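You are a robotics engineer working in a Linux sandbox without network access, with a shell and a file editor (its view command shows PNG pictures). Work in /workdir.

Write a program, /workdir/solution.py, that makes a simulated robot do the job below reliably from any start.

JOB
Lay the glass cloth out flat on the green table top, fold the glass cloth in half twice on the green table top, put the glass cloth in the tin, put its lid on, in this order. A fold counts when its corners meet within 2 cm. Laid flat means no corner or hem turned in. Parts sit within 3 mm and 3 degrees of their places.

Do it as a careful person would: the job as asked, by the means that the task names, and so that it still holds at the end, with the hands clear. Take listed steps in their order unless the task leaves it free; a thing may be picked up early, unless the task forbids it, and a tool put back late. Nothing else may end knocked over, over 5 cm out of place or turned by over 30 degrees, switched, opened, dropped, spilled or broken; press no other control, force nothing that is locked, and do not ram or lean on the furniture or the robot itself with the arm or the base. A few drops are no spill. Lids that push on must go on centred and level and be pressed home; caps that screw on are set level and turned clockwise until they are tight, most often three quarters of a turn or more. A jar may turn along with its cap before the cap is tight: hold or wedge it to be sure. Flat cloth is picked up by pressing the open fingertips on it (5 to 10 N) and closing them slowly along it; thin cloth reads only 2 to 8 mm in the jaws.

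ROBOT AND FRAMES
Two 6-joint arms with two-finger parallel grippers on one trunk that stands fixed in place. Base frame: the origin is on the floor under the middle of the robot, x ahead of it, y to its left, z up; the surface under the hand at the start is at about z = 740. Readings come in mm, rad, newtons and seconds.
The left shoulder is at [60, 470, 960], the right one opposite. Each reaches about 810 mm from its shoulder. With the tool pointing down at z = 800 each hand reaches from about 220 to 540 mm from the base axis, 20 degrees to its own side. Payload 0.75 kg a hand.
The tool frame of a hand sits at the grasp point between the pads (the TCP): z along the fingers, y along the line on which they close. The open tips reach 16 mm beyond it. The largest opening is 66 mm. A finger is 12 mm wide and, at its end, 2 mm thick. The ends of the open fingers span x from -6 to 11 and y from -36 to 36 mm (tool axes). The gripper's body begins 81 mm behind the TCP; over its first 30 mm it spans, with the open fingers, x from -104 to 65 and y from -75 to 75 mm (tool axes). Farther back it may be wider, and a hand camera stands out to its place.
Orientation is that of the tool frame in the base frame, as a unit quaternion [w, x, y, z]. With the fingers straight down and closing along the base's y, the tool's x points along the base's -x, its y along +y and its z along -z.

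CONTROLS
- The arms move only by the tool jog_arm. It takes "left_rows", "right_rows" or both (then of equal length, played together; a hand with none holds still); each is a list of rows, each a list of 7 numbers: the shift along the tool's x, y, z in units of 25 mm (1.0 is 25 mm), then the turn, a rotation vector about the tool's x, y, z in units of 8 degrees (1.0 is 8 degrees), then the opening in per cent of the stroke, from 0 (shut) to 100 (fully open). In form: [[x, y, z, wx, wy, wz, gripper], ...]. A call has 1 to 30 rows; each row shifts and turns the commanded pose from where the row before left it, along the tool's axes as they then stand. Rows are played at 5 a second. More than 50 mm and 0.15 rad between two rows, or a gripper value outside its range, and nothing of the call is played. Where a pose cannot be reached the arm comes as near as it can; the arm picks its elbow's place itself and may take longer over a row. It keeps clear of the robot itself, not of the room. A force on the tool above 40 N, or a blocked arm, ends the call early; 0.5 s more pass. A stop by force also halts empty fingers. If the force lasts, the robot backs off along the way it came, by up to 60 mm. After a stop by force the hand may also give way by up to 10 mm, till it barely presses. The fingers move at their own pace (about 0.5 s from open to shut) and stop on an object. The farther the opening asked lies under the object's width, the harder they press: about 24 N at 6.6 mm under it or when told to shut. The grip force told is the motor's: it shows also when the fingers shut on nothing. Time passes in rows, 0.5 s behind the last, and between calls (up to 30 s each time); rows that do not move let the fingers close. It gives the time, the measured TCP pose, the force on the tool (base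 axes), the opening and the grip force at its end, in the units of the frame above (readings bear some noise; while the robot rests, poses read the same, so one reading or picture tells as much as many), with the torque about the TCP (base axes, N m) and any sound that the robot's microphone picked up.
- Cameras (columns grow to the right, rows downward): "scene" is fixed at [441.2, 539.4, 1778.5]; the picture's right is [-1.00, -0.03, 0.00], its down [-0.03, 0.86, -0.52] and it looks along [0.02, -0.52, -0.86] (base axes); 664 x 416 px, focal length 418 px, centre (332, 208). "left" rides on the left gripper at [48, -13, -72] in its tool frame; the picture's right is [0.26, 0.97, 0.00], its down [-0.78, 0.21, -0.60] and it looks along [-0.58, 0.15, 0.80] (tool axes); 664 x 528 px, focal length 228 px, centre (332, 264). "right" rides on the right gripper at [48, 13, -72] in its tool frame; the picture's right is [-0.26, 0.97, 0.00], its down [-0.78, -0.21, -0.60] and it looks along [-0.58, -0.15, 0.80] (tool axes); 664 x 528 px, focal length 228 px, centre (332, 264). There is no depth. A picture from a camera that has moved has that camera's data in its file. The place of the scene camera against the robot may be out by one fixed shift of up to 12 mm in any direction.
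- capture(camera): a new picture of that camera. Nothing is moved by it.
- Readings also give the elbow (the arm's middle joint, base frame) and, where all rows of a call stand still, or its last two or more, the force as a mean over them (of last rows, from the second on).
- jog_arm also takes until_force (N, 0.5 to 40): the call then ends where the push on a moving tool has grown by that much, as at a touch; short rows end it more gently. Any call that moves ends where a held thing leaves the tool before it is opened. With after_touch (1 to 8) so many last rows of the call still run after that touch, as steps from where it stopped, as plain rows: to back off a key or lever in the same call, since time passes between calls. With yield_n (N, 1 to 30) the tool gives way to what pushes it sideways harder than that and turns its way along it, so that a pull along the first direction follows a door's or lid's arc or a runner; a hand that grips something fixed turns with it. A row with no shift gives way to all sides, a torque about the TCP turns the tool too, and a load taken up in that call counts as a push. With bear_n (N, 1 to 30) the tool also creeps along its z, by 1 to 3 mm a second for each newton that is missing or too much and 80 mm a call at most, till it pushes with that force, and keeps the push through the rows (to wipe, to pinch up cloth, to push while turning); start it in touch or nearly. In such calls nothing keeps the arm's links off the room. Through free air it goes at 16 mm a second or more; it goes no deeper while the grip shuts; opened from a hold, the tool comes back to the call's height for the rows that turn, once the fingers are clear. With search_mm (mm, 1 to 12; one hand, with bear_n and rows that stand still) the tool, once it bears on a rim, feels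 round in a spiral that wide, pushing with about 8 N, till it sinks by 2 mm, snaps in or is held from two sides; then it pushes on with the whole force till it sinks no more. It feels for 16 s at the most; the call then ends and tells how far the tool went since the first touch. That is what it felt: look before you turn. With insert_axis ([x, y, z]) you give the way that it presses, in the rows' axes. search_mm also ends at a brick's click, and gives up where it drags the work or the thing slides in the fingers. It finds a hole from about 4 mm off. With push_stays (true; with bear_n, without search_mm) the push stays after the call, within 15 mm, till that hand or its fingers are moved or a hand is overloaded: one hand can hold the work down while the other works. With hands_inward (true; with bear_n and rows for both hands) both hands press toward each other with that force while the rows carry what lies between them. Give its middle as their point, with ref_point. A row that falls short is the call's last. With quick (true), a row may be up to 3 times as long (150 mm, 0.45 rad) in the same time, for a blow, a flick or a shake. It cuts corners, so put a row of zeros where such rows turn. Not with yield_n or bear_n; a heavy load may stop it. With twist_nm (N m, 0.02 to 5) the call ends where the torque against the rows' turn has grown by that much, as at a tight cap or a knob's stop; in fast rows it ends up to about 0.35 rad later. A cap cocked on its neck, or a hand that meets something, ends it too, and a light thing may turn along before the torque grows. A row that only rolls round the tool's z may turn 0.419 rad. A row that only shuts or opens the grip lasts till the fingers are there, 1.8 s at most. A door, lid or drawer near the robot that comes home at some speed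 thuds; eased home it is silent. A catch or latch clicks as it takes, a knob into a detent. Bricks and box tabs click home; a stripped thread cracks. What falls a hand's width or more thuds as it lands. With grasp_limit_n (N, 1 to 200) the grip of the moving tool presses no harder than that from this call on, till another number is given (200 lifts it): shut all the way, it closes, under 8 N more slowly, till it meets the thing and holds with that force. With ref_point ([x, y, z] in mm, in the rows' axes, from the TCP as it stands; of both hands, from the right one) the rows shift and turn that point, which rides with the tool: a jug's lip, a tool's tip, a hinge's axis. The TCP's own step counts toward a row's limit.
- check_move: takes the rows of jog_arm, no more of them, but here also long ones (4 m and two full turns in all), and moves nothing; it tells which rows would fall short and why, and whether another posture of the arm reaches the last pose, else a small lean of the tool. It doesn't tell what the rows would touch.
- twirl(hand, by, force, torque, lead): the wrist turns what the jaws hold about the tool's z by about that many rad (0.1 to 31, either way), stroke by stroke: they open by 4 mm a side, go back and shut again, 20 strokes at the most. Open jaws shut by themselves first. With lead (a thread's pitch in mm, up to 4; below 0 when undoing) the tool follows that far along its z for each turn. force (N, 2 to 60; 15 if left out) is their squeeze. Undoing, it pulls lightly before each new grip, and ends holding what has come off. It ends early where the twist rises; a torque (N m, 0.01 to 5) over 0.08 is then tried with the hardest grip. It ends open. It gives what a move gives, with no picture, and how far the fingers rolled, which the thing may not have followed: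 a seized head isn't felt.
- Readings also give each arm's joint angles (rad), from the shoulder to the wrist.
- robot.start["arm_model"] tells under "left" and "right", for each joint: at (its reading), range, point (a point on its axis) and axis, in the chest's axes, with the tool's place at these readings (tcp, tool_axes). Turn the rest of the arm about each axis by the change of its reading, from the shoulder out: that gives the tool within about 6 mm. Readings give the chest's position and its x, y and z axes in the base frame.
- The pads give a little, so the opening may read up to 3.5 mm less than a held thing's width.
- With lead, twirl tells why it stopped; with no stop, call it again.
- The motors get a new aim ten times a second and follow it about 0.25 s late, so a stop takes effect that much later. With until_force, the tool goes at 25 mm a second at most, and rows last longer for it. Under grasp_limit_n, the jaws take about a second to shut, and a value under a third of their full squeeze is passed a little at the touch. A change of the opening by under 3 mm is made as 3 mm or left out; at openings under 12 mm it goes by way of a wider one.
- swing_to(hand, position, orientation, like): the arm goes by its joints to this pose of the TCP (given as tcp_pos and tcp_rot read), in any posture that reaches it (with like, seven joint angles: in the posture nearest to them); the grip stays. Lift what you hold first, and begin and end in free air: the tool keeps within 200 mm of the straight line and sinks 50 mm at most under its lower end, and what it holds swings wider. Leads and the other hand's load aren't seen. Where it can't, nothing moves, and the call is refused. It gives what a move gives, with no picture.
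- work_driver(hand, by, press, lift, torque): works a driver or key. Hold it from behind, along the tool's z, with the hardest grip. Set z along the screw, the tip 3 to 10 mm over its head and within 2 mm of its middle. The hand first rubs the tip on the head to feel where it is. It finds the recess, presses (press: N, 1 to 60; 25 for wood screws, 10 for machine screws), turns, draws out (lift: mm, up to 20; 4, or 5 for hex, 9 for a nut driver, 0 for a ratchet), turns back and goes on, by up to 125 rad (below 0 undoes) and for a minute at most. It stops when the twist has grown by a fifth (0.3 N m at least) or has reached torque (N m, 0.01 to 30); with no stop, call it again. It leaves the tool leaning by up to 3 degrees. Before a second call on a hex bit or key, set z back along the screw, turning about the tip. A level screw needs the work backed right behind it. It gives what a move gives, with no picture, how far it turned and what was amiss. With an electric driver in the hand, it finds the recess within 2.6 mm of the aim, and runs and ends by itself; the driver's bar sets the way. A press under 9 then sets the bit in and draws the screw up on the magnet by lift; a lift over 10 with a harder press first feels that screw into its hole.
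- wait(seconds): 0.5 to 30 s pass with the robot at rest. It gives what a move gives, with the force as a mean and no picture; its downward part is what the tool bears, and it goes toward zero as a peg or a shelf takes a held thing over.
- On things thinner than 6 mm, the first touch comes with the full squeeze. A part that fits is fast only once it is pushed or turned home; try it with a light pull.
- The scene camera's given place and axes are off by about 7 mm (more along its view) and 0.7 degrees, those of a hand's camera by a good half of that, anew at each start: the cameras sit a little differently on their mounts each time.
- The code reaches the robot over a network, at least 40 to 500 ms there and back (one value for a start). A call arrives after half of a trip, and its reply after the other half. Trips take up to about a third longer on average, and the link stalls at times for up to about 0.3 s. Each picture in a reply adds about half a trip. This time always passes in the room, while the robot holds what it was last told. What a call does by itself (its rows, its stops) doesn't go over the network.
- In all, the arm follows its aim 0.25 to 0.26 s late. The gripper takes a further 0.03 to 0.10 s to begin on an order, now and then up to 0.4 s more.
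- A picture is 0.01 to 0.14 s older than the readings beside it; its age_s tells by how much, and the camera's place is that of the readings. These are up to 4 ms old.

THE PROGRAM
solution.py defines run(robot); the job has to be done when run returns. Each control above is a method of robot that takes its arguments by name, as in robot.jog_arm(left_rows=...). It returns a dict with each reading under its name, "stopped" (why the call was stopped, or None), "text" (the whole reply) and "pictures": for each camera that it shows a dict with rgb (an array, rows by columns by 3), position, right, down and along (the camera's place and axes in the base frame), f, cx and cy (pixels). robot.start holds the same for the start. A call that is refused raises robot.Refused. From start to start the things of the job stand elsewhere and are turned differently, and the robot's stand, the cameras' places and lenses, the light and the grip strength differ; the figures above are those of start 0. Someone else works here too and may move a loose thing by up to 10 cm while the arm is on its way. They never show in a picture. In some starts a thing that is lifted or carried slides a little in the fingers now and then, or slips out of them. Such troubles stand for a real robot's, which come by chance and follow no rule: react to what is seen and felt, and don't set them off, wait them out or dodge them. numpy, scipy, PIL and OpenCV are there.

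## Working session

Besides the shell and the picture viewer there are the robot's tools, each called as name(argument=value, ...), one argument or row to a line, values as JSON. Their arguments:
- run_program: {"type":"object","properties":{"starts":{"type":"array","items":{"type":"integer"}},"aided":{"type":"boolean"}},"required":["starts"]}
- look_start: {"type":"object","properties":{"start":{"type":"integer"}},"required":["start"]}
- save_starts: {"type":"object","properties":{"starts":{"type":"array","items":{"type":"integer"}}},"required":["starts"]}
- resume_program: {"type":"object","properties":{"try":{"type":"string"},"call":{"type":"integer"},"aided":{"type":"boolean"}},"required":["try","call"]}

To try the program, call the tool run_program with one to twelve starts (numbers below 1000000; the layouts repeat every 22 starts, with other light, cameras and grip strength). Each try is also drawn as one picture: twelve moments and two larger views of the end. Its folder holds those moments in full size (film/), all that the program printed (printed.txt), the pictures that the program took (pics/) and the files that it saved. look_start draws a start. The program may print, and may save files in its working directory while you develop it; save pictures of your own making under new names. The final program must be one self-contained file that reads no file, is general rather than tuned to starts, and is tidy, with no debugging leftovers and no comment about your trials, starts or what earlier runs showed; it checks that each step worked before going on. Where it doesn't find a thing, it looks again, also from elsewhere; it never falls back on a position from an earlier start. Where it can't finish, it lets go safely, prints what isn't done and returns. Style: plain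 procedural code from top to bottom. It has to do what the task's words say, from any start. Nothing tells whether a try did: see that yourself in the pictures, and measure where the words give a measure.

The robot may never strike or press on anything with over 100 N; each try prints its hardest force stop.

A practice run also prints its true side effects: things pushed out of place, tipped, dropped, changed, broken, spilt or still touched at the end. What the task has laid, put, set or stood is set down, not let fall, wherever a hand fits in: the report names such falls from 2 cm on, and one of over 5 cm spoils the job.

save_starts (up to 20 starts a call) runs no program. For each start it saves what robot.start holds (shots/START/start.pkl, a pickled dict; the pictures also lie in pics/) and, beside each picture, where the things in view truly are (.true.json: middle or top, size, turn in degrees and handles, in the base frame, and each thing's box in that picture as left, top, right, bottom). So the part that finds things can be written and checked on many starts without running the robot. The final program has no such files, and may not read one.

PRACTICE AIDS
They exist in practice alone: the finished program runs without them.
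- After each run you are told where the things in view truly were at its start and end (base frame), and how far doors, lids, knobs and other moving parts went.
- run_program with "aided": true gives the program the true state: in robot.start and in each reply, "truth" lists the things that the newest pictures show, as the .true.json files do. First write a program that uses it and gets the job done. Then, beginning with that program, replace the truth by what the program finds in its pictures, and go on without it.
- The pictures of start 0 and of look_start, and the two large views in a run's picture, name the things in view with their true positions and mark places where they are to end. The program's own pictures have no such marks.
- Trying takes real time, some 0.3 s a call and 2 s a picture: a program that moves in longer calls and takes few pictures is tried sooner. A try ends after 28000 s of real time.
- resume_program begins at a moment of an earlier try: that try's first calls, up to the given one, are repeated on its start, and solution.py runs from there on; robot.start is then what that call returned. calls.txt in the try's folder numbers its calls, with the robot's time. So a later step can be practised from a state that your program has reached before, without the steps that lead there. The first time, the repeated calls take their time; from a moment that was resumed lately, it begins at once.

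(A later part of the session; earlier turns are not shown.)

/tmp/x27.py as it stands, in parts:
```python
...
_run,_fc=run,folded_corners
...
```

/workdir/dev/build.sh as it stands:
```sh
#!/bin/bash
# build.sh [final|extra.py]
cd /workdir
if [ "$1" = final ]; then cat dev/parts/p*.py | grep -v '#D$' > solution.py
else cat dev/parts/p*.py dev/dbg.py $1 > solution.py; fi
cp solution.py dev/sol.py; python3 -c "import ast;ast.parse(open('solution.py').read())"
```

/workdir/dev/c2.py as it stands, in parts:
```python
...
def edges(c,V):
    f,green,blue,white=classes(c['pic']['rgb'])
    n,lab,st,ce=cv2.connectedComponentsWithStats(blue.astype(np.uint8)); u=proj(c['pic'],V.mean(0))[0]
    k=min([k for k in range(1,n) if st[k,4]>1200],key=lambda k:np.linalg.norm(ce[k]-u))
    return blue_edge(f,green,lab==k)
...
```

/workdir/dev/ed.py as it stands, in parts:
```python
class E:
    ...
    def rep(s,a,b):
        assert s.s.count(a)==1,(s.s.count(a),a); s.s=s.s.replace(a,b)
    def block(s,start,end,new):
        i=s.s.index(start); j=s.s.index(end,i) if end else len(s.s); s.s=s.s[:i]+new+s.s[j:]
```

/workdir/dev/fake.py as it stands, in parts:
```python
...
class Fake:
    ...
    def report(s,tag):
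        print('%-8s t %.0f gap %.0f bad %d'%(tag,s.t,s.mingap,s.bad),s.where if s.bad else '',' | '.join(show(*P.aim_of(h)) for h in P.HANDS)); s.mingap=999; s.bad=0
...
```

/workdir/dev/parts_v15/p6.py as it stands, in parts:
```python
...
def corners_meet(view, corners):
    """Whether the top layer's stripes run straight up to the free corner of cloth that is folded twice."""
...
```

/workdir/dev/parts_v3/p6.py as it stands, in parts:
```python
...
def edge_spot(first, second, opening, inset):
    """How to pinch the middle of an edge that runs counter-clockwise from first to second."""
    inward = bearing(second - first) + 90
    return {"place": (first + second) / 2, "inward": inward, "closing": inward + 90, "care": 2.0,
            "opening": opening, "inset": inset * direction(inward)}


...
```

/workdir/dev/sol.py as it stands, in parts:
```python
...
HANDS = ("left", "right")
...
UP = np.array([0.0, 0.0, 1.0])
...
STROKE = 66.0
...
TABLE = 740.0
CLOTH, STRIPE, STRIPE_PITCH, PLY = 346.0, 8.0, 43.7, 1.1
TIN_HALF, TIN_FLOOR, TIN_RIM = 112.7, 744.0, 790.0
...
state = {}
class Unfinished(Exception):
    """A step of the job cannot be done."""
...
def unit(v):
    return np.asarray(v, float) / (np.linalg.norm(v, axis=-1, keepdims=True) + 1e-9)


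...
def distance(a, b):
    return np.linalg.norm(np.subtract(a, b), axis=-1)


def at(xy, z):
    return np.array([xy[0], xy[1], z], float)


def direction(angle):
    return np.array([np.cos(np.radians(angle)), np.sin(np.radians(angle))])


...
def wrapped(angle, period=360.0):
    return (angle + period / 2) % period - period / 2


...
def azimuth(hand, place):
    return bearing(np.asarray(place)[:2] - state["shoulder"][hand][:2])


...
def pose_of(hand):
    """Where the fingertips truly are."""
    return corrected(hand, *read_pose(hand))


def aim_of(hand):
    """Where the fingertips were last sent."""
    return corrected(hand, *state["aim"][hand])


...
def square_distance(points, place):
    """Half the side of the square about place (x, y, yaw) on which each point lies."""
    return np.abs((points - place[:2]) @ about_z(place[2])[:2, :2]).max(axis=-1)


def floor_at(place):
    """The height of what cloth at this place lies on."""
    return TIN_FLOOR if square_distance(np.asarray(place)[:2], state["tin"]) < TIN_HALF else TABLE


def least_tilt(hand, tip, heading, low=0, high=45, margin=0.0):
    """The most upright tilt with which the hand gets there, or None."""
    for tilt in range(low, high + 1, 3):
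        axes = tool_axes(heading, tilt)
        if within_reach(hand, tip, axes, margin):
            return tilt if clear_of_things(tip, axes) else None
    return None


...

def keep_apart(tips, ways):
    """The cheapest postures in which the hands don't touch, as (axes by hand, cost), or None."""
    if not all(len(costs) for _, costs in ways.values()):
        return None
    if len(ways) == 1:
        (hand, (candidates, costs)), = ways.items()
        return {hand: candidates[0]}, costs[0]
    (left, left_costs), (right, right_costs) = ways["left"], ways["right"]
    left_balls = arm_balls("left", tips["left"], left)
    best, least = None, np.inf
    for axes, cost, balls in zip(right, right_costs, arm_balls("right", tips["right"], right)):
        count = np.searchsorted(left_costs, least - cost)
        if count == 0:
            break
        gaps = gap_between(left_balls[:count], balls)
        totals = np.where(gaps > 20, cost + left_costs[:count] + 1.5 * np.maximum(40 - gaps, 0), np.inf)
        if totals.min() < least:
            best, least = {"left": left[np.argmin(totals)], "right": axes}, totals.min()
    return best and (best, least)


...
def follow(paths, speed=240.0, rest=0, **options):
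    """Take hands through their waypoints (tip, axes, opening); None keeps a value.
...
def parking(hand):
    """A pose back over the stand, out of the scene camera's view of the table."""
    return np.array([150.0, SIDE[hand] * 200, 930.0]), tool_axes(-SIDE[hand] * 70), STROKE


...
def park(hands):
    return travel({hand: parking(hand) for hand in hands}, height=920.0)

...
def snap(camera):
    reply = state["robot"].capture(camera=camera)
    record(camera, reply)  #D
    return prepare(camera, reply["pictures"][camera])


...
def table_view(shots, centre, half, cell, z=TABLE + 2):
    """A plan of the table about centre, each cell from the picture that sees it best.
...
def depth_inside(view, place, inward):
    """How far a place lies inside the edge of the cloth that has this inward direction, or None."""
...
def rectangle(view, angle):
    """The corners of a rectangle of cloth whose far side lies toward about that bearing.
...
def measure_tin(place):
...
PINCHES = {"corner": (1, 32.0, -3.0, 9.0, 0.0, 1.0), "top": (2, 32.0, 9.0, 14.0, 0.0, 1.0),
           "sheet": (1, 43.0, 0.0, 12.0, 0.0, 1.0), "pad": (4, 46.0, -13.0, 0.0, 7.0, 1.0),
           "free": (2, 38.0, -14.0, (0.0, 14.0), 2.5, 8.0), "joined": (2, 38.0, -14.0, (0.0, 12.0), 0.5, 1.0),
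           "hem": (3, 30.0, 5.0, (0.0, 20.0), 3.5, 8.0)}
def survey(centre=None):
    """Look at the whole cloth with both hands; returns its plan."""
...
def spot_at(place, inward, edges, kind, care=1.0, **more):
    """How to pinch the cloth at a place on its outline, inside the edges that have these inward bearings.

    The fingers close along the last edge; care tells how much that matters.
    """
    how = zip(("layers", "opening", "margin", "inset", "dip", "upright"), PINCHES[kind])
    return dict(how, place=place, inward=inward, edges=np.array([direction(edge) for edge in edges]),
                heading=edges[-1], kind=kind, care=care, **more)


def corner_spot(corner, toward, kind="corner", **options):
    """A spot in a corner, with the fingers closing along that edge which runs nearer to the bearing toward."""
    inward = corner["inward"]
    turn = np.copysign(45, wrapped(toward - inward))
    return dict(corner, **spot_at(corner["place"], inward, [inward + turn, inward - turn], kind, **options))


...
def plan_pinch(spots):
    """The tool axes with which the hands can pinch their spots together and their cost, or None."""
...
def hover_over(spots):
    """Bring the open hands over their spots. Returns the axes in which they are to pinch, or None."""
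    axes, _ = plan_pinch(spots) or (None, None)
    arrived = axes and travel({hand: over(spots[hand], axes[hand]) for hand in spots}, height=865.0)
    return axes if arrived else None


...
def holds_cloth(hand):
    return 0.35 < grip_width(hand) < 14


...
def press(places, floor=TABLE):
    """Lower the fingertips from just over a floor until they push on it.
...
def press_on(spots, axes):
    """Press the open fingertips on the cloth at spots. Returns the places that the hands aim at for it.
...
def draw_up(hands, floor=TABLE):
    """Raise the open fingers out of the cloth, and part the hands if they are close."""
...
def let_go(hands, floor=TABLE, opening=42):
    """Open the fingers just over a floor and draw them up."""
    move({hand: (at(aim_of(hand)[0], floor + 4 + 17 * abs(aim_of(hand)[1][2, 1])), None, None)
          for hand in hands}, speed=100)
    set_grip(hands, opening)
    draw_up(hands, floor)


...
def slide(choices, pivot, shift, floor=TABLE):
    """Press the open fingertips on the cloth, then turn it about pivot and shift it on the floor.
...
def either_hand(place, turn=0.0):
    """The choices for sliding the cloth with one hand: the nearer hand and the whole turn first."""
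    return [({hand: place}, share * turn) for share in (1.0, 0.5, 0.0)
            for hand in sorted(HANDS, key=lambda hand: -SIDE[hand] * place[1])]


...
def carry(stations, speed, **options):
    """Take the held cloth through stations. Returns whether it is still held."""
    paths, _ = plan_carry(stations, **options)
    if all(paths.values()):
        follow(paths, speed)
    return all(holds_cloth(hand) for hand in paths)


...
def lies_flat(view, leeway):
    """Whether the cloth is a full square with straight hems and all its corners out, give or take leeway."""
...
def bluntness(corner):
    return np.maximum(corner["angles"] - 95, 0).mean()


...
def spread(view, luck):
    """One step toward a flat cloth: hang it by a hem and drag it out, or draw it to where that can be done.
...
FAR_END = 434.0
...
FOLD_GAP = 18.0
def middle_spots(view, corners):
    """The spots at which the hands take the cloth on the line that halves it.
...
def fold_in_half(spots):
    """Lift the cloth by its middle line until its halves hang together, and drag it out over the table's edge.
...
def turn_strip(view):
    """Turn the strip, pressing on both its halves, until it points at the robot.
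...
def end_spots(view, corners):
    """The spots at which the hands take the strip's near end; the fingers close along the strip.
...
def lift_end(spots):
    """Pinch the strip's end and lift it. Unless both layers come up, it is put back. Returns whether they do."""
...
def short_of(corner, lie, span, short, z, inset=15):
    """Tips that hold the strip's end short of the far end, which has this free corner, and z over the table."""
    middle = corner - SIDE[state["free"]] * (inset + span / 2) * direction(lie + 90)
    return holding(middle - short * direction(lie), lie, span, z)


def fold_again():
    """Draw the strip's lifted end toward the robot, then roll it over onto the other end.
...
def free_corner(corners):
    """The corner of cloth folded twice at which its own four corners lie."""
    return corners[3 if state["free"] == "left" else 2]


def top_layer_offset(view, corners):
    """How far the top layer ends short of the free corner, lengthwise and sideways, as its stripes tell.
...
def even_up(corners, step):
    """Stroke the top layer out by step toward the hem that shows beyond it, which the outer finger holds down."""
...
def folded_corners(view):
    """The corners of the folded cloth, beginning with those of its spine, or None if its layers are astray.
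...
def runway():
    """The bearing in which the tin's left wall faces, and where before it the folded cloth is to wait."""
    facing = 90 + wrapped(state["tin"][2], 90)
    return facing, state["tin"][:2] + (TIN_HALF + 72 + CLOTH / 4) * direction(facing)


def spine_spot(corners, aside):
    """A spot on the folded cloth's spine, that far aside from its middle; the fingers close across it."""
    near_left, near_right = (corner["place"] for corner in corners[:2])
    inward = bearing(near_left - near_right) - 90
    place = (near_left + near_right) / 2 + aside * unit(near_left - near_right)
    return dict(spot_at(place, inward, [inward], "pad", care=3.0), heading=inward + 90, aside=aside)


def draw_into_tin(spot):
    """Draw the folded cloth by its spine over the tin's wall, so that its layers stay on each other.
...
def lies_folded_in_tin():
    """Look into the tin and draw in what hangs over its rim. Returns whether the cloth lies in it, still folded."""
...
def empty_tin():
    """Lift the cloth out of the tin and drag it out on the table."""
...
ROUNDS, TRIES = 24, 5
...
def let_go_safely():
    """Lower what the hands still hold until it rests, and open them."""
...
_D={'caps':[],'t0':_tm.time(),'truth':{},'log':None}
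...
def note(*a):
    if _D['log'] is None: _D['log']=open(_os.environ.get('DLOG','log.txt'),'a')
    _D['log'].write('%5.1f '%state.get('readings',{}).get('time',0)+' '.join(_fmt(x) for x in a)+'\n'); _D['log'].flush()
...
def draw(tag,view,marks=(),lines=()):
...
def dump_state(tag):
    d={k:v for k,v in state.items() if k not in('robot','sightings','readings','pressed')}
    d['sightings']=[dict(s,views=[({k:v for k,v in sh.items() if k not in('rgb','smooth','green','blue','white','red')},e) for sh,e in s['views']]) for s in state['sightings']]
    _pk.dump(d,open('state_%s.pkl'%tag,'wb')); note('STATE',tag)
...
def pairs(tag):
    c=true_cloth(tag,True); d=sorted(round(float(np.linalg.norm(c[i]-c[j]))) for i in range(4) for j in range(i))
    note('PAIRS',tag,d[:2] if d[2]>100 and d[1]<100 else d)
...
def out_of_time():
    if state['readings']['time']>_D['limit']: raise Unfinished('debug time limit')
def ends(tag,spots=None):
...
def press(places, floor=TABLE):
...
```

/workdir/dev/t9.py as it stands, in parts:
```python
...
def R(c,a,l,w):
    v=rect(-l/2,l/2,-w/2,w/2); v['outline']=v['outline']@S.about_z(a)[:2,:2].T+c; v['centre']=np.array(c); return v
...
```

View /workdir/view/a.png

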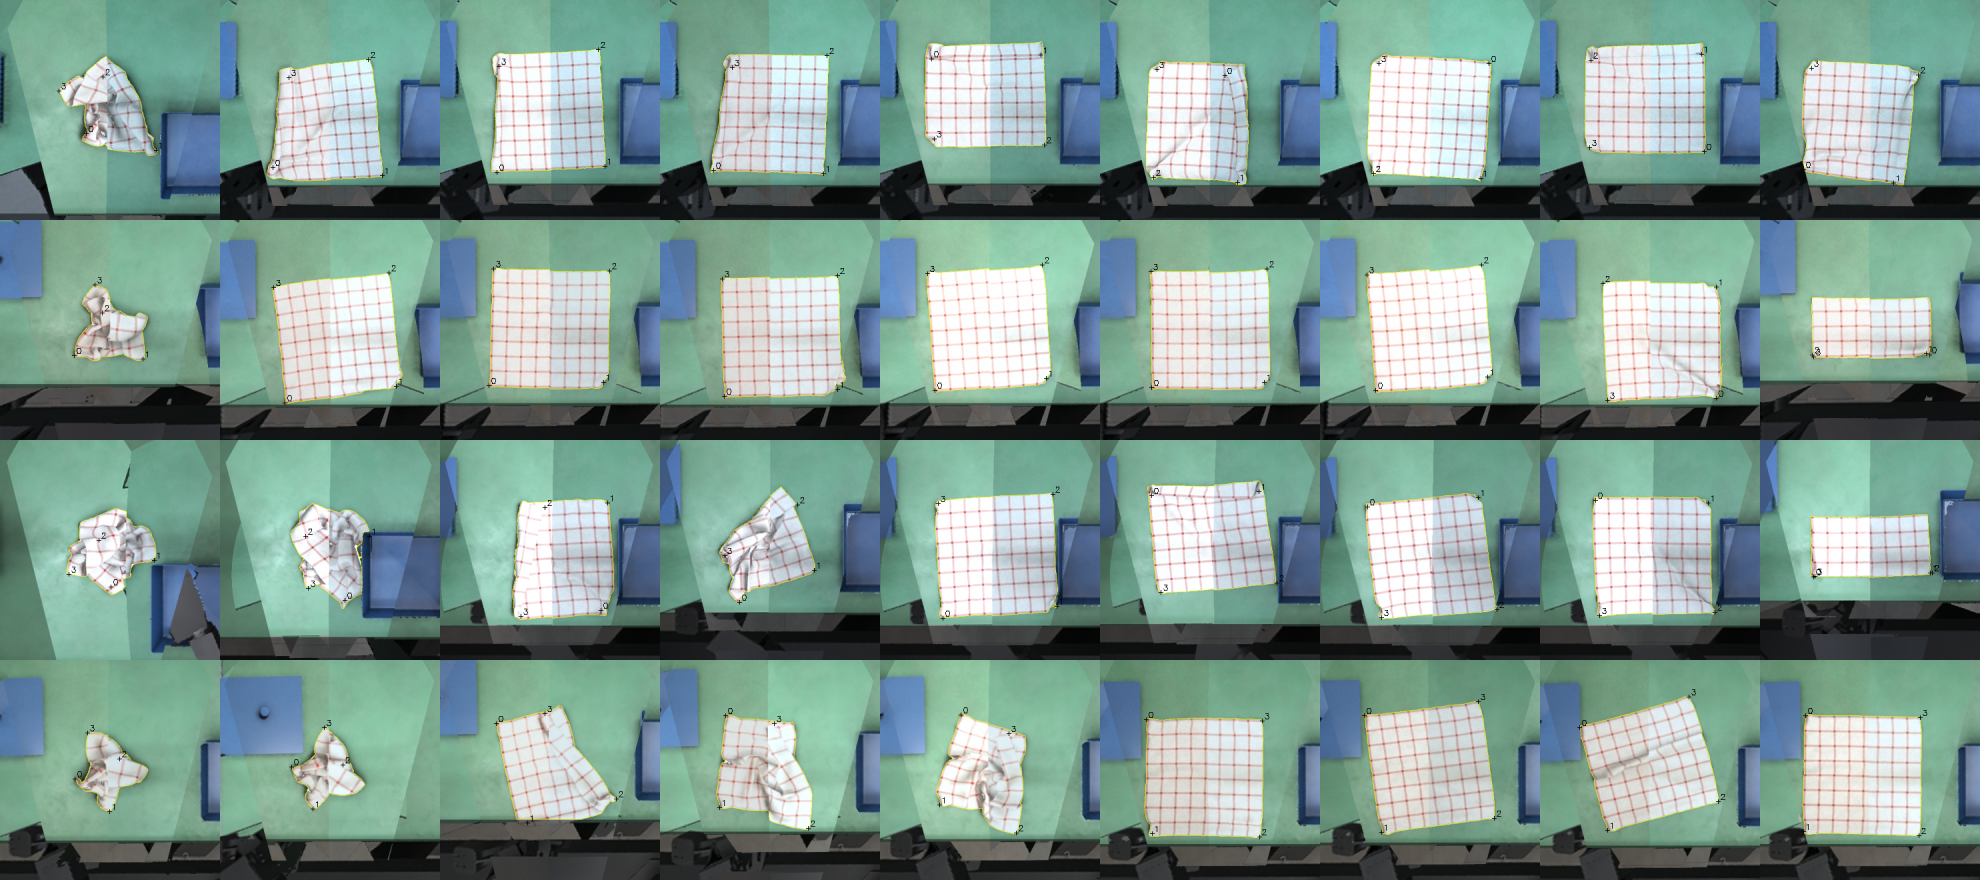

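```bash
cd /workdir; cat dev/ed.py; PYTHONPATH=dev python3 - <<'EOF'
from ed import E
with E('p5') as e:
    e.rep('''"pad": (4, 46.0, -13.0, 0.0, 7.0, 1.0),
           "free": (2, 38.0, -14.0, (0.0, 14.0), 2.5, 8.0), "joined": (2, 38.0, -14.0, (0.0, 12.0), 0.5, 1.0),
           "hem": (3, 30.0, 5.0, (0.0, 20.0), 3.5, 8.0)}''','''"pad": (4, 66.0, -5.0, 0.0, 2.3, 1.0),
           "free": (2, 47.0, -14.0, (0.0, 14.0), 2.3, 8.0), "joined": (2, 47.0, -14.0, (0.0, 12.0), 0.5, 1.0),
           "ear": (1, 12.0, 52.0, 0.0, -5.0, 1.0)}''')
    e.rep('''def hem_spots(left''','''def edge_spot(place, inward, kind, **options):
    """A spot inside an edge, with the fingers closing across it."""
    return dict(spot_at(place, inward, [inward], kind, care=3.0, **options), heading=inward + 90)


def hem_spots(left''')
    e.rep('def press(places, floor=TABLE):','def press(places, floor=TABLE, gently=False):')
    e.rep('''    depths = {hand: 5 * spring[hand] - 1 for hand in places}
    for _ in range(6):''','''    depths = {hand: (pose_of(hand)[0] - aim_of(hand)[0])[2] + 1.7 + spring[hand] if gently else 5 * spring[hand] - 1
              for hand in places}
    for _ in range(8 if gently else 6):''')
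    e.rep('''        depths.update({hand: depths[hand] + 2 + 2 * spring[hand] for hand in weak})''','''        for hand in weak:
            depths[hand] += 1.3 * spring[hand] if gently else 2 + 2 * spring[hand]''')
    e.rep('''    paths, drift = {}, {}
    for hand, spot in spots.items():''','''    paths, drift = {}, {}
    steps = max(5, *(int(spot["opening"] - 24) // 4 for spot in spots.values()))
    for hand, spot in spots.items():''')
    e.rep('''closing - UP, []
        if spot["kind"] == "pad":
            drift[hand] += 0.2 * max(drift[hand][:2] @ direction(azimuth(hand, tip)), 0) * UP
        last = min(24.0, spot["opening"] + spot["margin"] - 5)
        for share in (0.2, 0.4, 0.6, 0.8, 1.0):
            opening = spot["opening"] * (1 - share) + last * share
            roll = np.radians(spot["dip"]) * (spot["opening"] / max(opening, last + 4) - 1) * np.cross(inward, UP)''','''closing - 0.7 * UP, []
        for share in np.linspace(0, 1, steps + 1)[1:]:
            opening = spot["opening"] * (1 - share) + 24 * share
            roll = np.radians(spot["dip"]) * (spot["opening"] / max(opening, 28) - 1) * np.cross(inward, UP)''')
    e.rep('    if spot["dip"]:\n','    if spot["dip"] > 0:\n')
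    e.rep('''        press(astray, floor + 4 * any(spots[hand]["layers"] > 1 for hand in astray))''','''        press(astray, floor + 4 * (layers > 1), gently=layers > 2)''')
    e.rep('''    floor = min(map(floor_at, aims.values()))
''','''    layers = max(spot["layers"] for spot in spots.values())
''')
    e.rep('press(astray, floor + 4 * (layers > 1)','press(astray, TABLE + 4 * (layers > 1)')
    e.rep('''direction(azimuth(hand, place) + 90), floor + 42),
                        axes[hand], spots[hand]["opening"]), (at(place, floor + 24), None, None),
                       (at(place, floor + 11 + 2 * spots[hand]["layers"]), None, None)]''','''direction(azimuth(hand, place) + 90), TABLE + 42),
                        axes[hand], spots[hand]["opening"]), (at(place, TABLE + 24), None, None),
                       (at(place, TABLE + 11 + 2 * layers), None, None)]''')
    e.rep('tip, 70, 0.7, floor_at(tip) + 2), tip, inward)','tip, 70, 0.7), tip, inward)')
    e.rep('floor_at(spot["place"]) + 2 * spot["layers"] - 2)','TABLE + 2 * spot["layers"] - 2)')
    e.rep('''    """Look closely at spots, note where they are seen and pinch them. Returns whether all are held."""''','''    """Look closely at spots, note where they are seen and pinch them. Returns whether all are held.

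    A hand that comes up empty may have pressed with one finger only, so it tries again rolled either way.
    """''')
    e.rep('''    for _ in range(2):
        empty = [hand for hand in spots if not holds_cloth(hand)]
        if not empty:
            break
        note("EMPTY", empty)  #D
''','''    roll = {hand: np.copysign(np.radians(2.5), (state["pinched"][hand][1] - axes[hand])[2, 1]) for hand in spots}
    for share in (1, -2):
        empty = [hand for hand in spots if not holds_cloth(hand)]
        if not empty:
            break
        note("EMPTY", empty, roll)  #D
        axes.update({hand: axes[hand] @ cv2.Rodrigues(np.array([share * roll[hand], 0, 0]))[0] for hand in empty})
''')
    e.rep('''def ways_to_slide(''','''def brush(strokes, outward):
    """Open the fingers that press on the cloth by a stroke for each hand, then draw them up.

    The inner finger holds the cloth down; the outer one skims over it and at last presses it flat.
    """
    level = cv2.Rodrigues(np.radians(6.5) * np.cross(UP, outward))[0]
    follow({hand: [(aim_of(hand)[0] + part * (outward / 2 + 0.04 * UP), None, PINCHES["ear"][1] + part)
                   for part in np.linspace(0, stroke, 6)[1:]] + [(None, level @ aim_of(hand)[1], None)]
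            for hand, stroke in strokes.items()}, rest=3)
    if len(strokes) > 1: ends("brushed")  #D
    draw_up(strokes)


def ways_to_slide(''')
    e.block('def lies_flat(','def bluntness(','''def square_corners(view, leeway):
    """The corners of the cloth if it is a full square with straight hems, give or take leeway; else none."""
    corners = view["area"] > (1.015 - 0.004 * leeway) * CLOTH ** 2 and rectangle(view, 0) or []
    note("flat?", corners and [np.array([c[k] for c in corners]) for k in ("side", "missing", "bend")])  #D
    is_square = all(corner["side"] > CLOTH - 5 - leeway and corner["bend"] < 7 + leeway for corner in corners)
    return corners if is_square else []


def brush_corner(corner):
    """Brush open a corner that stands up or is turned in on top."""
    spot = edge_spot(corner["place"], corner["inward"], "ear")
    for hand in sorted(HANDS, key=lambda hand: distance(state["shoulder"][hand][:2], spot["place"])):
        axes = hover_over({hand: spot})
        if axes:
            note("EAR", hand, corner["place"], corner["missing"])  #D
            press_on({hand: spot}, axes)
            return brush({hand: 52}, -at(spot["edges"][0], 0))


''')
with E('p6') as e:
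    e.rep('''FAR_END = 434.0
GRIP_DEPTH = 29.0
''','''FAR_END = 428.0
GRIP_DEPTH = 47.0
''')
    e.rep('''    One finger of each hand holds the cloth down; the other skims over the hem and then presses it flat.
''','')
    e.rep('place[:2] - 48 * way[:2]','place[:2] - (GRIP_DEPTH + 17) * way[:2]')
    e.rep('[(tip, axes, 12) for tip, axes, _ in path]','[(tip, axes, PINCHES["ear"][1]) for tip, axes, _ in path]')
    e.block('    level, beyond = cv2','def lift_end(','''    strokes, beyond = {}, {}
    for hand in HANDS:
        place = pose_of(hand)[0][:2]
        depth = depth_inside(table_view([snap(hand)], place, 105, 0.7, TABLE + 4), place, -way[:2])
        strokes[hand] = np.clip((depth or STROKE) - 15, 25, STROKE - 13)
        beyond[hand] = depth and depth + (place - hem[hand][:2]) @ way[:2]
        note("stroke", hand, depth, beyond[hand])  #D
    brush(strokes, way)
    return beyond[state["free"]]


''')
    e.rep('''    The fingers lean after it, so that they do not crease it. Returns whether the ends were laid on each other.''','''    The fingers lean after it, so that they do not crease it. The farther the other end has been drawn along,
    the more cloth they hold, and the sooner they let go. Returns whether the ends were laid on each other.''')
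    e.rep('''    carry([short_of(*end, span, GRIP_DEPTH + short, z) for short, z in ((20, 72), (4, 35))], 70, upright=False, lean=-30)''','''    depth = GRIP_DEPTH + np.clip(FAR_END - end[0][0], -24, 24) / 2
    carry([short_of(*end, span, depth + short, z) for short, z in ((20, 72), (4, 35))], 70, upright=False, lean=-30)''')
    e.rep('goals = short_of(*end, span, GRIP_DEPTH, 17)','goals = short_of(*end, span, depth, 17)')
    e.rep('note("AIM", trail,','note("AIM", depth, trail,')
    e.rep('carry([short_of(*end, span, 0, 70)], 80','carry([short_of(*end, span, depth - 32, 70)], 80')
    e.block('def even_up(','def folded_corners(','')
    e.block('def free_corner(','def top_layer_offset(','')
    e.rep('corner_spot(free_corner(corners), state["spine"])','corner_spot(corners[3 if state["free"] == "left" else 2], state["spine"])')
with E('p7') as e:
    e.rep('''    """A spot on the folded cloth's spine, that far aside from its middle; the fingers close across it."""''','''    """A spot on the folded cloth's spine, that far aside from its middle."""''')
    e.rep('''    return dict(spot_at(place, inward, [inward], "pad", care=3.0), heading=inward + 90, aside=aside)''','''    return edge_spot(place, inward, "pad", aside=aside)''')
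    e.rep('''    """Draw the folded cloth by its spine over the tin's wall, so that its layers stay on each other.

    Returns''','''    """Draw the folded cloth by its spine over the tin's wall, in an arc so high that its layers are hardly bent.

    Returns''')
    e.rep('''< 3 * PLY:
        let_go(["right"], TABLE + 3)''','''< 5 * PLY:
        let_go(["right"], TABLE + 3, STROKE)''')
    e.block('    end = CLOTH / 4 - 6','    carry(stations, 90','''    stations = [{"right": at(middle + ahead * direction(facing), TIN_FLOOR + z)} for ahead, z in (
        (190, 41), (150, 106), (100, 124), (45, 106), (0, 71), (-32, 36), (-46, 18), (-52, 12))]
''')
    e.rep('TIN_FLOOR + 6, 26)','TIN_FLOOR + 6, 56)')
    e.rep('def lies_folded_in_tin():','def lies_folded_in_tin(gap):')
    e.rep('''    """Look into the tin and draw in what hangs over its rim. Returns whether the cloth lies in it, still folded."""
    for attempt in range(5):''','''    """Look into the tin and draw in what hangs over its rim.

    Returns whether the cloth lies in it with its corners still within that gap.
    """
    for _ in range(5):''')
    e.block('            corners = folded_corners(views[1])','    return False\n\n\ndef empty_tin','''            corners = views[1]["area"] < CLOTH ** 2 / 3 and rectangle(views[1], state["spine"] + 180)
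            note("TINOFFSET", corners and top_layer_offset(views[1], corners), corners and [np.array([c[k] for c in corners]) for k in ("side", "missing", "bend")])  #D
            return bool(corners) and np.linalg.norm(top_layer_offset(views[1], corners)) < gap
        if off_centre.max() > TIN_HALF + 45:
            break
        outward = unit(outline[off_centre > TIN_HALF - 3].mean(axis=0) - tin[:2])
        pull = min(off_centre.max() - TIN_HALF + 30, 70)
        slide(either_hand(tin[:2] + pull / 2 * outward), tin[:2], -pull * outward, TIN_FLOOR)
''')
with E('p9') as e:
    e.rep('ROUNDS, TRIES = 24, 5','PATIENCE, TRIES = 1500.0, 5')
    e.block('def lay_fold_and_stow(','def let_go_safely(','''def corners_meet(view, corners):
    """Whether the corners of the cloth that is folded twice lie close enough together."""
    step, aside = top_layer_offset(view, corners)
    note("OFFSET", step, aside, state["overshoot"])  #D
    return np.hypot(max(step, state["overshoot"]), aside) < allowed_gap()


def allowed_gap():
    """How far apart the corners may seem: short of their limit while a fold is judged and can be done again."""
    return FOLD_GAP + 5 * (state["done"] == 2 or state["readings"]["time"] > PATIENCE - 250)


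def lay_fold_and_stow():
    """Look at the cloth and do what comes next for it, until it lies folded in the tin."""
    generator = np.random.default_rng(0)
    centre, spreads, leeway, tries, brushed = None, 0, 0, 0, False
    while state["readings"]["time"] < PATIENCE + 150 * state["done"]:
        view = survey(centre)
        _D["round"] = _D.get("round", -1) + 1; note("ROUND", state["folds"], spreads, "area", view["area"] / CLOTH ** 2); draw("round", view); pairs("NOW"); dump_state("r%d" % _D["round"]); out_of_time()  #D
        folded = state["folds"] and tries < TRIES and folded_corners(view)
        square = square_corners(view, leeway)
        ears = [corner for corner in square if corner["missing"] > 11 + leeway * brushed]
        centre, tries = view["centre"], tries + 1
        if folded and state["folds"] == 2 and corners_meet(view, folded):
            if state["done"] < 2:
                state["done"], tries = 2, 1
            measure_tin(state["tin"])
            facing, centre = runway()
            turn = wrapped(facing + 180 - state["spine"])
            if distance(view["centre"], centre) > 30 or abs(turn) > 12:
                slide(either_hand(view["centre"], turn), view["centre"], centre - view["centre"])
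            elif draw_into_tin(spine_spot(folded, (0, 0, 0, 25, -25, 0)[tries])):
                if lies_folded_in_tin(allowed_gap()):
                    return
                empty_tin()
                centre = None
        elif folded and state["folds"] == 1:
            spots = end_spots(view, folded)
            if abs(wrapped(state["spine"] - 90, 180)) > 20 or not plan_pinch(spots):
                centre = turn_strip(view)
            elif lift_end(spots):
                tries = 0 if fold_again() else TRIES
                centre = np.array([FAR_END - CLOTH / 4, centre[1]])
                state.update(folds=2, spine=180.0)
        elif ears and not brushed:
            for corner in ears:
                brush_corner(corner)
            brushed = True
        elif square and not ears and plan_pinch(middle_spots(view, square)):
            state["done"] = 1
            if fold_in_half(middle_spots(view, square)):
                centre, tries = np.array([state["top"][0, 0] + 160, state["middle"]]), 0
                state.update(folds=1, spine=0.0)
        else:
            leeway = min(leeway + 4 * bool(square_corners(view, 12)), 10)
            centre = spread(view, lambda: generator.normal(0, 0.7 * spreads))
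            spreads, tries, brushed, state["done"] = min(spreads + 1, 6), TRIES, False, 0
    raise Unfinished("the cloth does not come to lie as it should")


''')
EOF
grep -n 'floor_at\|lies_flat\|even_up\|free_corner\|ROUNDS\|"kind"' dev/parts/*.py | cut -c1-140; cat dev/t9.py | head -80
```

```text
class E:
    def __init__(s,name): s.p='/workdir/dev/'+(name if '/' in name or '.' in name else 'parts/%s.py'%name); s.s=open(s.p).read()
    def __enter__(s): return s
    def __exit__(s,t,*a):
        if t is None: open(s.p,'w').write(s.s)
    def rep(s,a,b):
        assert s.s.count(a)==1,(s.s.count(a),a); s.s=s.s.replace(a,b)
    def block(s,start,end,new):
        i=s.s.index(start); j=s.s.index(end,i) if end else len(s.s); s.s=s.s[:i]+new+s.s[j:]
dev/parts/p1.py:201:def floor_at(place):
dev/parts/p2.py:232:                error = hull_distance(project(shot, solid(sighting["kind"], place)), edge)
dev/parts/p3.py:17:        lining = shot["lining"] & (floor_at(centre) > TABLE)
dev/parts/p4.py:35:    state["sightings"].append({"kind": kind, "place": place, "views": views})
import sys,os,time; sys.path.insert(0,'/workdir/dev')
import fake, sol as S, numpy as np
from fake import *
op,ol,oc=S.pinch,S.let_go,S.carry
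V=os.environ.get('V')
def pin(spots,axes):
    f.held=4.5; op(spots,axes); f.report('pinch')
def lg(h,*a,**k):
    f.report('end'); ol(h,*a,**k)
def ca(st,sp,**k):
    p,c=S.plan_carry(st,**k); r=oc(st,sp,**k)
    if V:
        for w in zip(*p.values()): print('      ',' | '.join(show(*x[:2]) for x in w))
    if c/len(st)>110 or f.bad or f.mingap<15: f.report('c %.0f'%(c/len(st)))
    return r
S.pinch,S.let_go,S.carry=pin,lg,ca; S.measure_tin=lambda *a:None; S.pairs=S.draw=S.dump_state=S.true_thing=S.closeup=S.ends=lambda *a:None
S.note=lambda *a:print(*a) if a[0] in('lay','slide','TRIAL') else None
S._fc=getattr(S,'_fc',S.folded_corners); S.to_middle_line=lambda *a:np.zeros(2); S.table_view=lambda *a:None; S.redness=lambda *a:np.zeros(3); S.lies_bare=lambda *a:True
def R(c,a,l,w):
    v=rect(-l/2,l/2,-w/2,w/2); v['outline']=v['outline']@S.about_z(a)[:2,:2].T+c; v['centre']=np.array(c); return v
def prep(y0):
    global f
    f=setup(y0); S.state.update(failed=[],hung=0,pulls=0,done=0,lays=0,misses=0,folds=0,spine=0.); S.state['pinched']={}; print('==',y0)
    S.find=lambda s,k,n=None,l=0:(n,); S.state['top'][0,0]=210
    S.true_cloth=lambda *a:np.array([[0,0,900],[0,0,900],[1,0,0],[1,0,0.]])
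    S.far_corner=lambda y:(np.array([S.FAR_END+float(os.environ.get('DX',0)),y+S.SIDE[S.state['free']]*87]),0.)
    S.state['free']='left'; S.depth_inside=lambda *a:None; S.first_stripe=lambda *a:(0.,.6)
    S.state['lid']=np.array([590.,y0+370,0]); return f
if __name__=='__main__':
  for y0 in [int(a) for a in sys.argv[1:]] or (-135,-85,-35,65,165):
    prep(y0); m=S.state['middle']
    S.fold_in_half(S.middle_spots(None,S.rectangle(R([427,m],0,350,350),0))); S.park(S.HANDS)
    S.state.update(folds=1,spine=0.); v=R([368,m],0,175,350); print(bool(S._fc(v)),S.state['spine'])
    c=S.turn_strip(v); f.report('slid'); print(S.state['spine'],c)
    S.park(S.HANDS)
    sp=S.end_spots(None,S._fc(R(c,0,350,175))); print(S.lift_end(sp), S.fold_again()); f.report('done')
    for sp,dx in ((180.,-110),):
        S.park(S.HANDS); S.state.update(folds=2,spine=sp); v=R(c+[dx,0],0,175,175); p=S._fc(v); S.even_up(p,16.); f.report('jog'); fa,ce=S.runway(); S.slide(S.either_hand(v['centre'],S.wrapped(fa+180-sp)),v['centre'],ce-v['centre']); f.report('padslid')
        p=S._fc(R(ce,fa,175,175)); print(S.draw_into_tin(S.spine_spot(p,0))); f.report('tin')
        p=S._fc(R(S.state['tin'][:2],fa,175,175)); S.even_up(p,16.); f.report('tjog')
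```

```bash
cd /workdir; PYTHONPATH=dev python3 - <<'EOF'
from ed import E
with E('p1') as e:
    e.block('def floor_at(','def least_tilt(','')
with E('p3') as e:
    e.rep('(floor_at(centre) > TABLE)','(square_distance(np.asarray(centre)[:2], state["tin"]) < TIN_HALF)')
with E('p5') as e:
    e.rep('heading=edges[-1], kind=kind, care=care','heading=edges[-1], care=care')
with E('t9.py') as e:
    e.rep(" S.even_up(p,16.); f.report('jog');","")
    e.rep("        p=S._fc(R(S.state['tin'][:2],fa,175,175)); S.even_up(p,16.); f.report('tjog')","""        for cx in (427,445):
            for k in S.rectangle(R([cx,m],0,350,350),0):
                S.park(S.HANDS); t=S.state['readings'].get('time'); S.brush_corner(k); f.report('ear %s %s'%(k['place'].round(),S.state['opening']))""")
EOF
grep -n 'state\["tin"\] =\|"tin" in state\|table_view(' dev/parts/p[24].py | head; dev/build.sh; cd /tmp; timeout 500 python3 /workdir/dev/t9.py -135 -35 165 2>&1 | cut -c1-210
```

```text
dev/parts/p4.py:59:            state["tin"] = seen
== -135
pinch    t 14 gap 47 bad 0  (427 75 754) hd -90 tl -0 ro 0 | (427 -251 754) hd 90 tl -0 ro 0
end      t 23 gap 48 bad 0  (455 75 751) hd -90 tl 25 ro -30 | (455 -251 751) hd 90 tl -0 ro 30
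True 0.0
slide {'left': array([368.,  12.]), 'right': array([ 368., -213.])} -90.0
slid     t 45 gap 40 bad 0  (555 -22 830) hd -54 tl 39 ro 0 | (329 -30 830) hd -34 tl -0 ro 0
-90.0 [458.  -26.4]
pinch    t 67 gap 32 bad 0  (314 45 754) hd 85 tl 0 ro -4 | (314 -102 754) hd 90 tl 28 ro -1
True True
done     t 93 gap 36 bad 13 ('right', array([ 380. , -106.8,  736. ]), np.False_) (387 86 830) hd 83 tl -0 ro 1 | (385 -147 830) hd 90 tl 35 ro 1
slide {'right': array([348. , -26.4])} 90.0
padslid  t 111 gap 103 bad 0  (150 200 930) hd -70 tl -0 ro 0 | (407 -213 830) hd 96 tl -0 ro 0
pinch    t 132 gap 246 bad 0  (150 200 930) hd -70 tl -0 ro 0 | (410 -237 754) hd 0 tl 0 ro 5
end      t 132 gap 999 bad 0  (150 200 930) hd -70 tl -0 ro 0 | (410 -237 754) hd 0 tl 0 ro 5
False
tin      t 135 gap 329 bad 0  (150 200 930) hd -70 tl -0 ro 0 | (410 -237 833) hd 0 tl 0 ro 5
ear [252.  87.] {'left': np.float64(96.96969696969697), 'right': 100.0} t 151 gap 33 bad 4 ('left', array([272.5,  68.2, 736.7]), np.True_) (273 68 830) hd -135 tl -0 ro 1 | (150 -200 930) hd 70 tl -0 ro 0
ear [ 252. -263.] {'left': 100.0, 'right': np.float64(96.96969696969697)} t 166 gap 31 bad 4 ('right', array([ 272.9, -242.2,  739.9]), np.True_) (150 200 930) hd -70 tl -0 ro 0 | (273 -242 830) hd 135 tl -0 ro
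ear [ 602. -263.] {'left': 100.0, 'right': np.float64(96.96969696969697)} t 181 gap 135 bad 0  (150 200 930) hd -70 tl -0 ro 0 | (574 -243 830) hd 45 tl -0 ro 1
ear [602.  87.] {'left': np.float64(96.96969696969697), 'right': 100.0} t 197 gap 130 bad 0  (574 69 830) hd -45 tl 24 ro -1 | (150 -200 930) hd 70 tl -0 ro 0
ear [270.  87.] {'left': np.float64(96.96969696969697), 'right': 100.0} t 212 gap 39 bad 4 ('left', array([290.3,  68.3, 736.5]), np.True_) (290 68 830) hd -135 tl -0 ro 1 | (150 -200 930) hd 70 tl -0 ro 0
ear [ 270. -263.] {'left': 100.0, 'right': np.float64(96.96969696969697)} t 229 gap 34 bad 0  (150 200 930) hd -70 tl -0 ro 0 | (291 -242 830) hd -45 tl -0 ro 1
ear [ 620. -263.] {'left': 100.0, 'right': np.float64(96.96969696969697)} t 245 gap 135 bad 0  (150 200 930) hd -70 tl -0 ro 0 | (583 -247 830) hd 45 tl -0 ro 1
ear [620.  87.] {'left': np.float64(96.96969696969697), 'right': 100.0} t 261 gap 132 bad 0  (591 69 830) hd -45 tl 28 ro -1 | (150 -200 930) hd 70 tl -0 ro 0
== -35
pinch    t 13 gap 48 bad 0  (427 163 754) hd -90 tl -0 ro 0 | (427 -163 754) hd 90 tl -0 ro 0
end      t 23 gap 48 bad 0  (455 163 751) hd -90 tl 5 ro -30 | (455 -163 751) hd 90 tl 5 ro 30
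True 0.0
slide {'left': array([368., 100.]), 'right': array([ 368., -125.])} -90.0
slid     t 44 gap 29 bad 0  (553 5 830) hd -69 tl 36 ro 0 | (329 -5 830) hd -28 tl -0 ro 0
-90.0 [458.   0.]
pinch    t 65 gap 35 bad 0  (314 74 754) hd 90 tl -4 ro -4 | (314 -76 754) hd 90 tl 28 ro -1
True True
done     t 90 gap 36 bad 0  (387 113 830) hd 90 tl -10 ro 1 | (387 -120 830) hd 90 tl 30 ro 1
slide {'left': array([348.,   0.])} 90.0
padslid  t 108 gap 24 bad 0  (407 -104 830) hd -54 tl 30 ro 0 | (150 -200 930) hd 70 tl -0 ro 0
pinch    t 128 gap 63 bad 0  (150 200 930) hd -70 tl -0 ro 0 | (410 -137 754) hd 0 tl 0 ro 5
end      t 128 gap 999 bad 0  (150 200 930) hd -70 tl -0 ro 0 | (410 -137 754) hd 0 tl 0 ro 5
False
tin      t 132 gap 261 bad 0  (150 200 930) hd -70 tl -0 ro 0 | (410 -137 833) hd 0 tl 0 ro 5
ear [252. 175.] {'left': np.float64(96.96969696969697), 'right': 100.0} t 147 gap 95 bad 4 ('left', array([272.7, 155.1, 738.6]), np.True_) (273 155 830) hd -135 tl -0 ro 1 | (150 -200 930) hd 70 tl -0 ro 0
ear [ 252. -175.] {'left': 100.0, 'right': np.float64(96.96969696969697)} t 162 gap 95 bad 4 ('right', array([ 272.7, -155.1,  738.6]), np.True_) (150 200 930) hd -70 tl -0 ro 0 | (273 -155 830) hd 135 tl -0 ro
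ear [ 602. -175.] {'left': 100.0, 'right': np.float64(96.96969696969697)} t 178 gap 109 bad 0  (150 200 930) hd -70 tl -0 ro 0 | (574 -156 830) hd 45 tl 12 ro 1
ear [602. 175.] {'left': np.float64(96.96969696969697), 'right': 100.0} t 194 gap 135 bad 0  (574 156 830) hd -45 tl 12 ro -1 | (150 -200 930) hd 70 tl -0 ro 0
ear [270. 175.] {'left': np.float64(96.96969696969697), 'right': 100.0} t 209 gap 98 bad 0  (291 155 830) hd -135 tl -0 ro 1 | (150 -200 930) hd 70 tl -0 ro 0
ear [ 270. -175.] {'left': 100.0, 'right': np.float64(96.96969696969697)} t 224 gap 98 bad 0  (150 200 930) hd -70 tl -0 ro 0 | (291 -155 830) hd 135 tl -0 ro -1
ear [ 620. -175.] {'left': 100.0, 'right': np.float64(96.96969696969697)} t 239 gap 110 bad 0  (150 200 930) hd -70 tl -0 ro 0 | (592 -156 830) hd 45 tl 16 ro 1
ear [620. 175.] {'left': np.float64(96.96969696969697), 'right': 100.0} t 255 gap 135 bad 0  (592 156 830) hd -45 tl 16 ro -1 | (150 -200 930) hd 70 tl -0 ro 0
== 165
pinch    t 14 gap 68 bad 0  (427 309 754) hd -90 tl -0 ro 0 | (427 -17 754) hd 90 tl 8 ro 0
end      t 23 gap 71 bad 0  (455 309 751) hd -90 tl -0 ro -30 | (455 -17 751) hd 90 tl 15 ro -0
True 0.0
slide {'left': array([368., 246.]), 'right': array([368.,  21.])} -90.0
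slid     t 46 gap 34 bad 0  (554 108 830) hd -38 tl 12 ro 0 | (330 100 830) hd 39 tl 21 ro 0
-90.0 [458.  104.7]
pinch    t 67 gap 24 bad 16 ('right', array([311.7,  24.2, 736.1]), np.True_) (314 178 754) hd 90 tl 0 ro -4 | (314 29 754) hd 90 tl 24 ro -1
c 10     t 83 gap 27 bad 2 ('right', array([381. ,  26.7, 757. ]), np.False_) (413 176 810) hd 90 tl -5 ro 25 | (413 27 810) hd 90 tl 30 ro 25
True True
done     t 93 gap 41 bad 18 ('right', array([386.3,  23.5, 737.8]), np.True_) (385 218 830) hd 90 tl -10 ro 1 | (387 -17 830) hd 90 tl 30 ro 1
slide {'left': array([348. , 104.7])} 90.0
padslid  t 111 gap 102 bad 0  (406 96 830) hd -5 tl -0 ro 0 | (150 -200 930) hd 70 tl -0 ro 0
pinch    t 130 gap 77 bad 0  (150 200 930) hd -70 tl -0 ro 0 | (410 63 754) hd -0 tl 20 ro 5
end      t 130 gap 999 bad 0  (150 200 930) hd -70 tl -0 ro 0 | (410 63 754) hd -0 tl 20 ro 5
False
tin      t 134 gap 86 bad 0  (150 200 930) hd -70 tl -0 ro 0 | (405 54 833) hd -0 tl 20 ro 5
ear [252. 321.] {'left': np.float64(96.96969696969697), 'right': 100.0} t 150 gap 75 bad 0  (273 300 830) hd 45 tl -0 ro -1 | (150 -200 930) hd 70 tl -0 ro 0
ear [252. -29.] {'left': 100.0, 'right': np.float64(96.96969696969697)} t 167 gap 5 bad 6 ('right', array([272.3, -11.1, 735.3]), np.True_) (150 200 930) hd -70 tl -0 ro 0 | (272 -11 830) hd 135 tl -0 ro -1
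ear [602. -29.] {'left': np.float64(96.96969696969697), 'right': 100.0} t 183 gap -25 bad 9 ('left', array([567.5,   4.4, 750.4]), np.False_) (553 18 830) hd -5 tl 35 ro 1 | (150 -200 930) hd 70 tl -0 ro 0
ear [602. 321.] {'left': np.float64(96.96969696969697), 'right': 100.0} t 199 gap 132 bad 0  (574 300 830) hd -45 tl -0 ro -1 | (150 -200 930) hd 70 tl -0 ro 0
ear [270. 321.] {'left': np.float64(96.96969696969697), 'right': 100.0} t 215 gap 135 bad 0  (291 300 830) hd 45 tl -0 ro -1 | (150 -200 930) hd 70 tl -0 ro 0
ear [270. -29.] {'left': 100.0, 'right': np.float64(96.96969696969697)} t 232 gap 12 bad 4 ('right', array([290.1, -11.2, 735.1]), np.True_) (150 200 930) hd -70 tl -0 ro 0 | (290 -11 830) hd 135 tl -0 ro -1
ear [620. -29.] {'left': np.float64(96.96969696969697), 'right': 100.0} t 248 gap -18 bad 9 ('left', array([585.7,   3.7, 750. ]), np.False_) (571 17 830) hd -15 tl 34 ro 1 | (150 -200 930) hd 70 tl -0 ro 0
ear [620. 321.] {'left': np.float64(96.96969696969697), 'right': 100.0} t 264 gap 132 bad 0  (592 300 830) hd -45 tl -0 ro -1 | (150 -200 930) hd 70 tl -0 ro 0
```

```bash
cd /workdir; PYTHONPATH=dev python3 - <<'EOF'
from ed import E
with E('p1') as e:
    e.block('def keep_apart(','    left_balls = arm_balls','''def keep_apart(tips, ways):
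    """The cheapest postures in which the hands don't touch, as (axes by hand, cost), or None.

    A hand that has no ways given is taken to be parked.
    """
    if not all(len(costs) for _, costs in ways.values()):
        return None
    tips = {hand: tips.get(hand, parking(hand)[0]) for hand in HANDS}
    (left, left_costs), (right, right_costs) = (ways.get(hand, (parking(hand)[1][None], [0.0])) for hand in HANDS)
''')
    e.rep('cost + left_costs[:count] + 1.5 * np.maximum(40 - gaps, 0), np.inf)','1.5 * np.maximum(40 - gaps, 0) + left_costs[:count] + cost, np.inf)')
    e.rep('return best and (best, least)','return best and ({hand: best[hand] for hand in ways}, least)')
with E('p5') as e:
    e.rep('''        axes = hover_over({hand: spot})
        if axes:
            note("EAR"''','''        axes = hover_over({hand: dict(spot, margin=spot["margin"] / 2)})
        if axes:
            note("EAR"''')
with E('t9.py') as e:
    e.rep("f.held=4.5;","f.held=7.5 if len(spots)==1 else 4.5;")
    e.rep("for cx in (427,445):","for cx in (435,):")
    e.rep("f.report('ear %s %s'%(k['place'].round(),S.state['opening']))","f.report('ear %s'%(k['place'].round()))")
EOF
dev/build.sh; cd /tmp; timeout 500 python3 /workdir/dev/t9.py -135 -35 65 165 2>&1 | grep -e == -e ear -e tin -e '^end' -e '^c ' -e rror -e line| cut -c1-180
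```

```text
== -135
end      t 23 gap 48 bad 0  (455 75 751) hd -90 tl 25 ro -30 | (455 -251 751) hd 90 tl -0 ro 30
end      t 138 gap 353 bad 0  (150 200 930) hd -70 tl -0 ro 0 | (410 -532 756) hd -0 tl -0 ro 0
tin      t 141 gap 537 bad 0  (150 200 930) hd -70 tl -0 ro 0 | (410 -532 840) hd -0 tl -0 ro 0
ear [260.  87.] t 157 gap 48 bad 0  (280 68 830) hd -135 tl 4 ro 2 | (150 -200 930) hd 70 tl -0 ro 0
ear [ 260. -263.] t 173 gap 40 bad 0  (150 200 930) hd -70 tl -0 ro 0 | (281 -242 830) hd -45 tl -0 ro 1
ear [ 610. -263.] t 190 gap 135 bad 0  (150 200 930) hd -70 tl -0 ro 0 | (582 -243 830) hd 45 tl -0 ro 1
ear [610.  87.] t 205 gap 134 bad 0  (581 69 830) hd -45 tl 28 ro -1 | (150 -200 930) hd 70 tl -0 ro 0
== -35
end      t 23 gap 48 bad 0  (455 163 751) hd -90 tl 5 ro -30 | (455 -163 751) hd 90 tl 5 ro 30
end      t 134 gap 276 bad 0  (150 200 930) hd -70 tl -0 ro 0 | (410 -432 756) hd -0 tl -0 ro 0
tin      t 138 gap 479 bad 0  (150 200 930) hd -70 tl -0 ro 0 | (410 -432 840) hd -0 tl -0 ro 0
ear [260. 175.] t 153 gap 112 bad 0  (281 155 830) hd -135 tl 4 ro 2 | (150 -200 930) hd 70 tl -0 ro 0
ear [ 260. -175.] t 168 gap 112 bad 0  (150 200 930) hd -70 tl -0 ro 0 | (281 -155 830) hd 135 tl 4 ro -1
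ear [ 610. -175.] t 184 gap 114 bad 0  (150 200 930) hd -70 tl -0 ro 0 | (582 -156 830) hd 45 tl 12 ro 1
ear [610. 175.] t 199 gap 135 bad 0  (582 156 830) hd -45 tl 12 ro -1 | (150 -200 930) hd 70 tl -0 ro 0
== 65
end      t 23 gap 48 bad 0  (455 209 751) hd -90 tl 0 ro -30 | (455 -117 751) hd 90 tl 5 ro 20
end      t 135 gap 207 bad 0  (150 200 930) hd -70 tl -0 ro 0 | (410 -332 756) hd -0 tl -0 ro 0
tin      t 138 gap 395 bad 0  (150 200 930) hd -70 tl -0 ro 0 | (410 -332 840) hd -0 tl -0 ro 0
ear [260. 221.] t 155 gap 135 bad 0  (281 201 830) hd 45 tl -0 ro -1 | (150 -200 930) hd 70 tl -0 ro 0
ear [ 260. -129.] t 171 gap 81 bad 0  (150 200 930) hd -70 tl -0 ro 0 | (281 -110 830) hd 135 tl 4 ro -1
ear [ 610. -129.] t 187 gap 80 bad 5 ('right', array([566.9, -96. , 730.5]), np.True_) (150 200 930) hd -70 tl -0 ro 0 | (582 -111 830) hd 45 tl 20 ro 1
ear [610. 221.] t 202 gap 135 bad 0  (582 201 830) hd -45 tl 8 ro -1 | (150 -200 930) hd 70 tl -0 ro 0
== 165
end      t 23 gap 71 bad 0  (455 309 751) hd -90 tl -0 ro -30 | (455 -17 751) hd 90 tl 15 ro -0
c 10     t 83 gap 27 bad 2 ('right', array([381. ,  26.7, 757. ]), np.False_) (413 176 810) hd 90 tl -5 ro 25 | (413 27 810) hd 90 tl 30 ro 25
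end      t 136 gap 107 bad 0  (150 200 930) hd -70 tl -0 ro 0 | (410 -232 756) hd -0 tl 20 ro 0
tin      t 140 gap 289 bad 0  (150 200 930) hd -70 tl -0 ro 0 | (410 -232 840) hd -0 tl 20 ro 0
ear [260. 321.] t 156 gap 135 bad 0  (281 300 830) hd 45 tl -0 ro -1 | (150 -200 930) hd 70 tl -0 ro 0
ear [260. -29.] t 173 gap 11 bad 0  (150 200 930) hd -70 tl -0 ro 0 | (280 -11 830) hd 135 tl 4 ro -1
ear [610. -29.] t 176 gap -15 bad 0  (150 200 930) hd -70 tl -0 ro 0 | (150 -200 930) hd 70 tl -0 ro 0
ear [610. 321.] t 190 gap 135 bad 0  (582 300 830) hd -45 tl -0 ro -1 | (150 -200 930) hd 70 tl -0 ro 0
```

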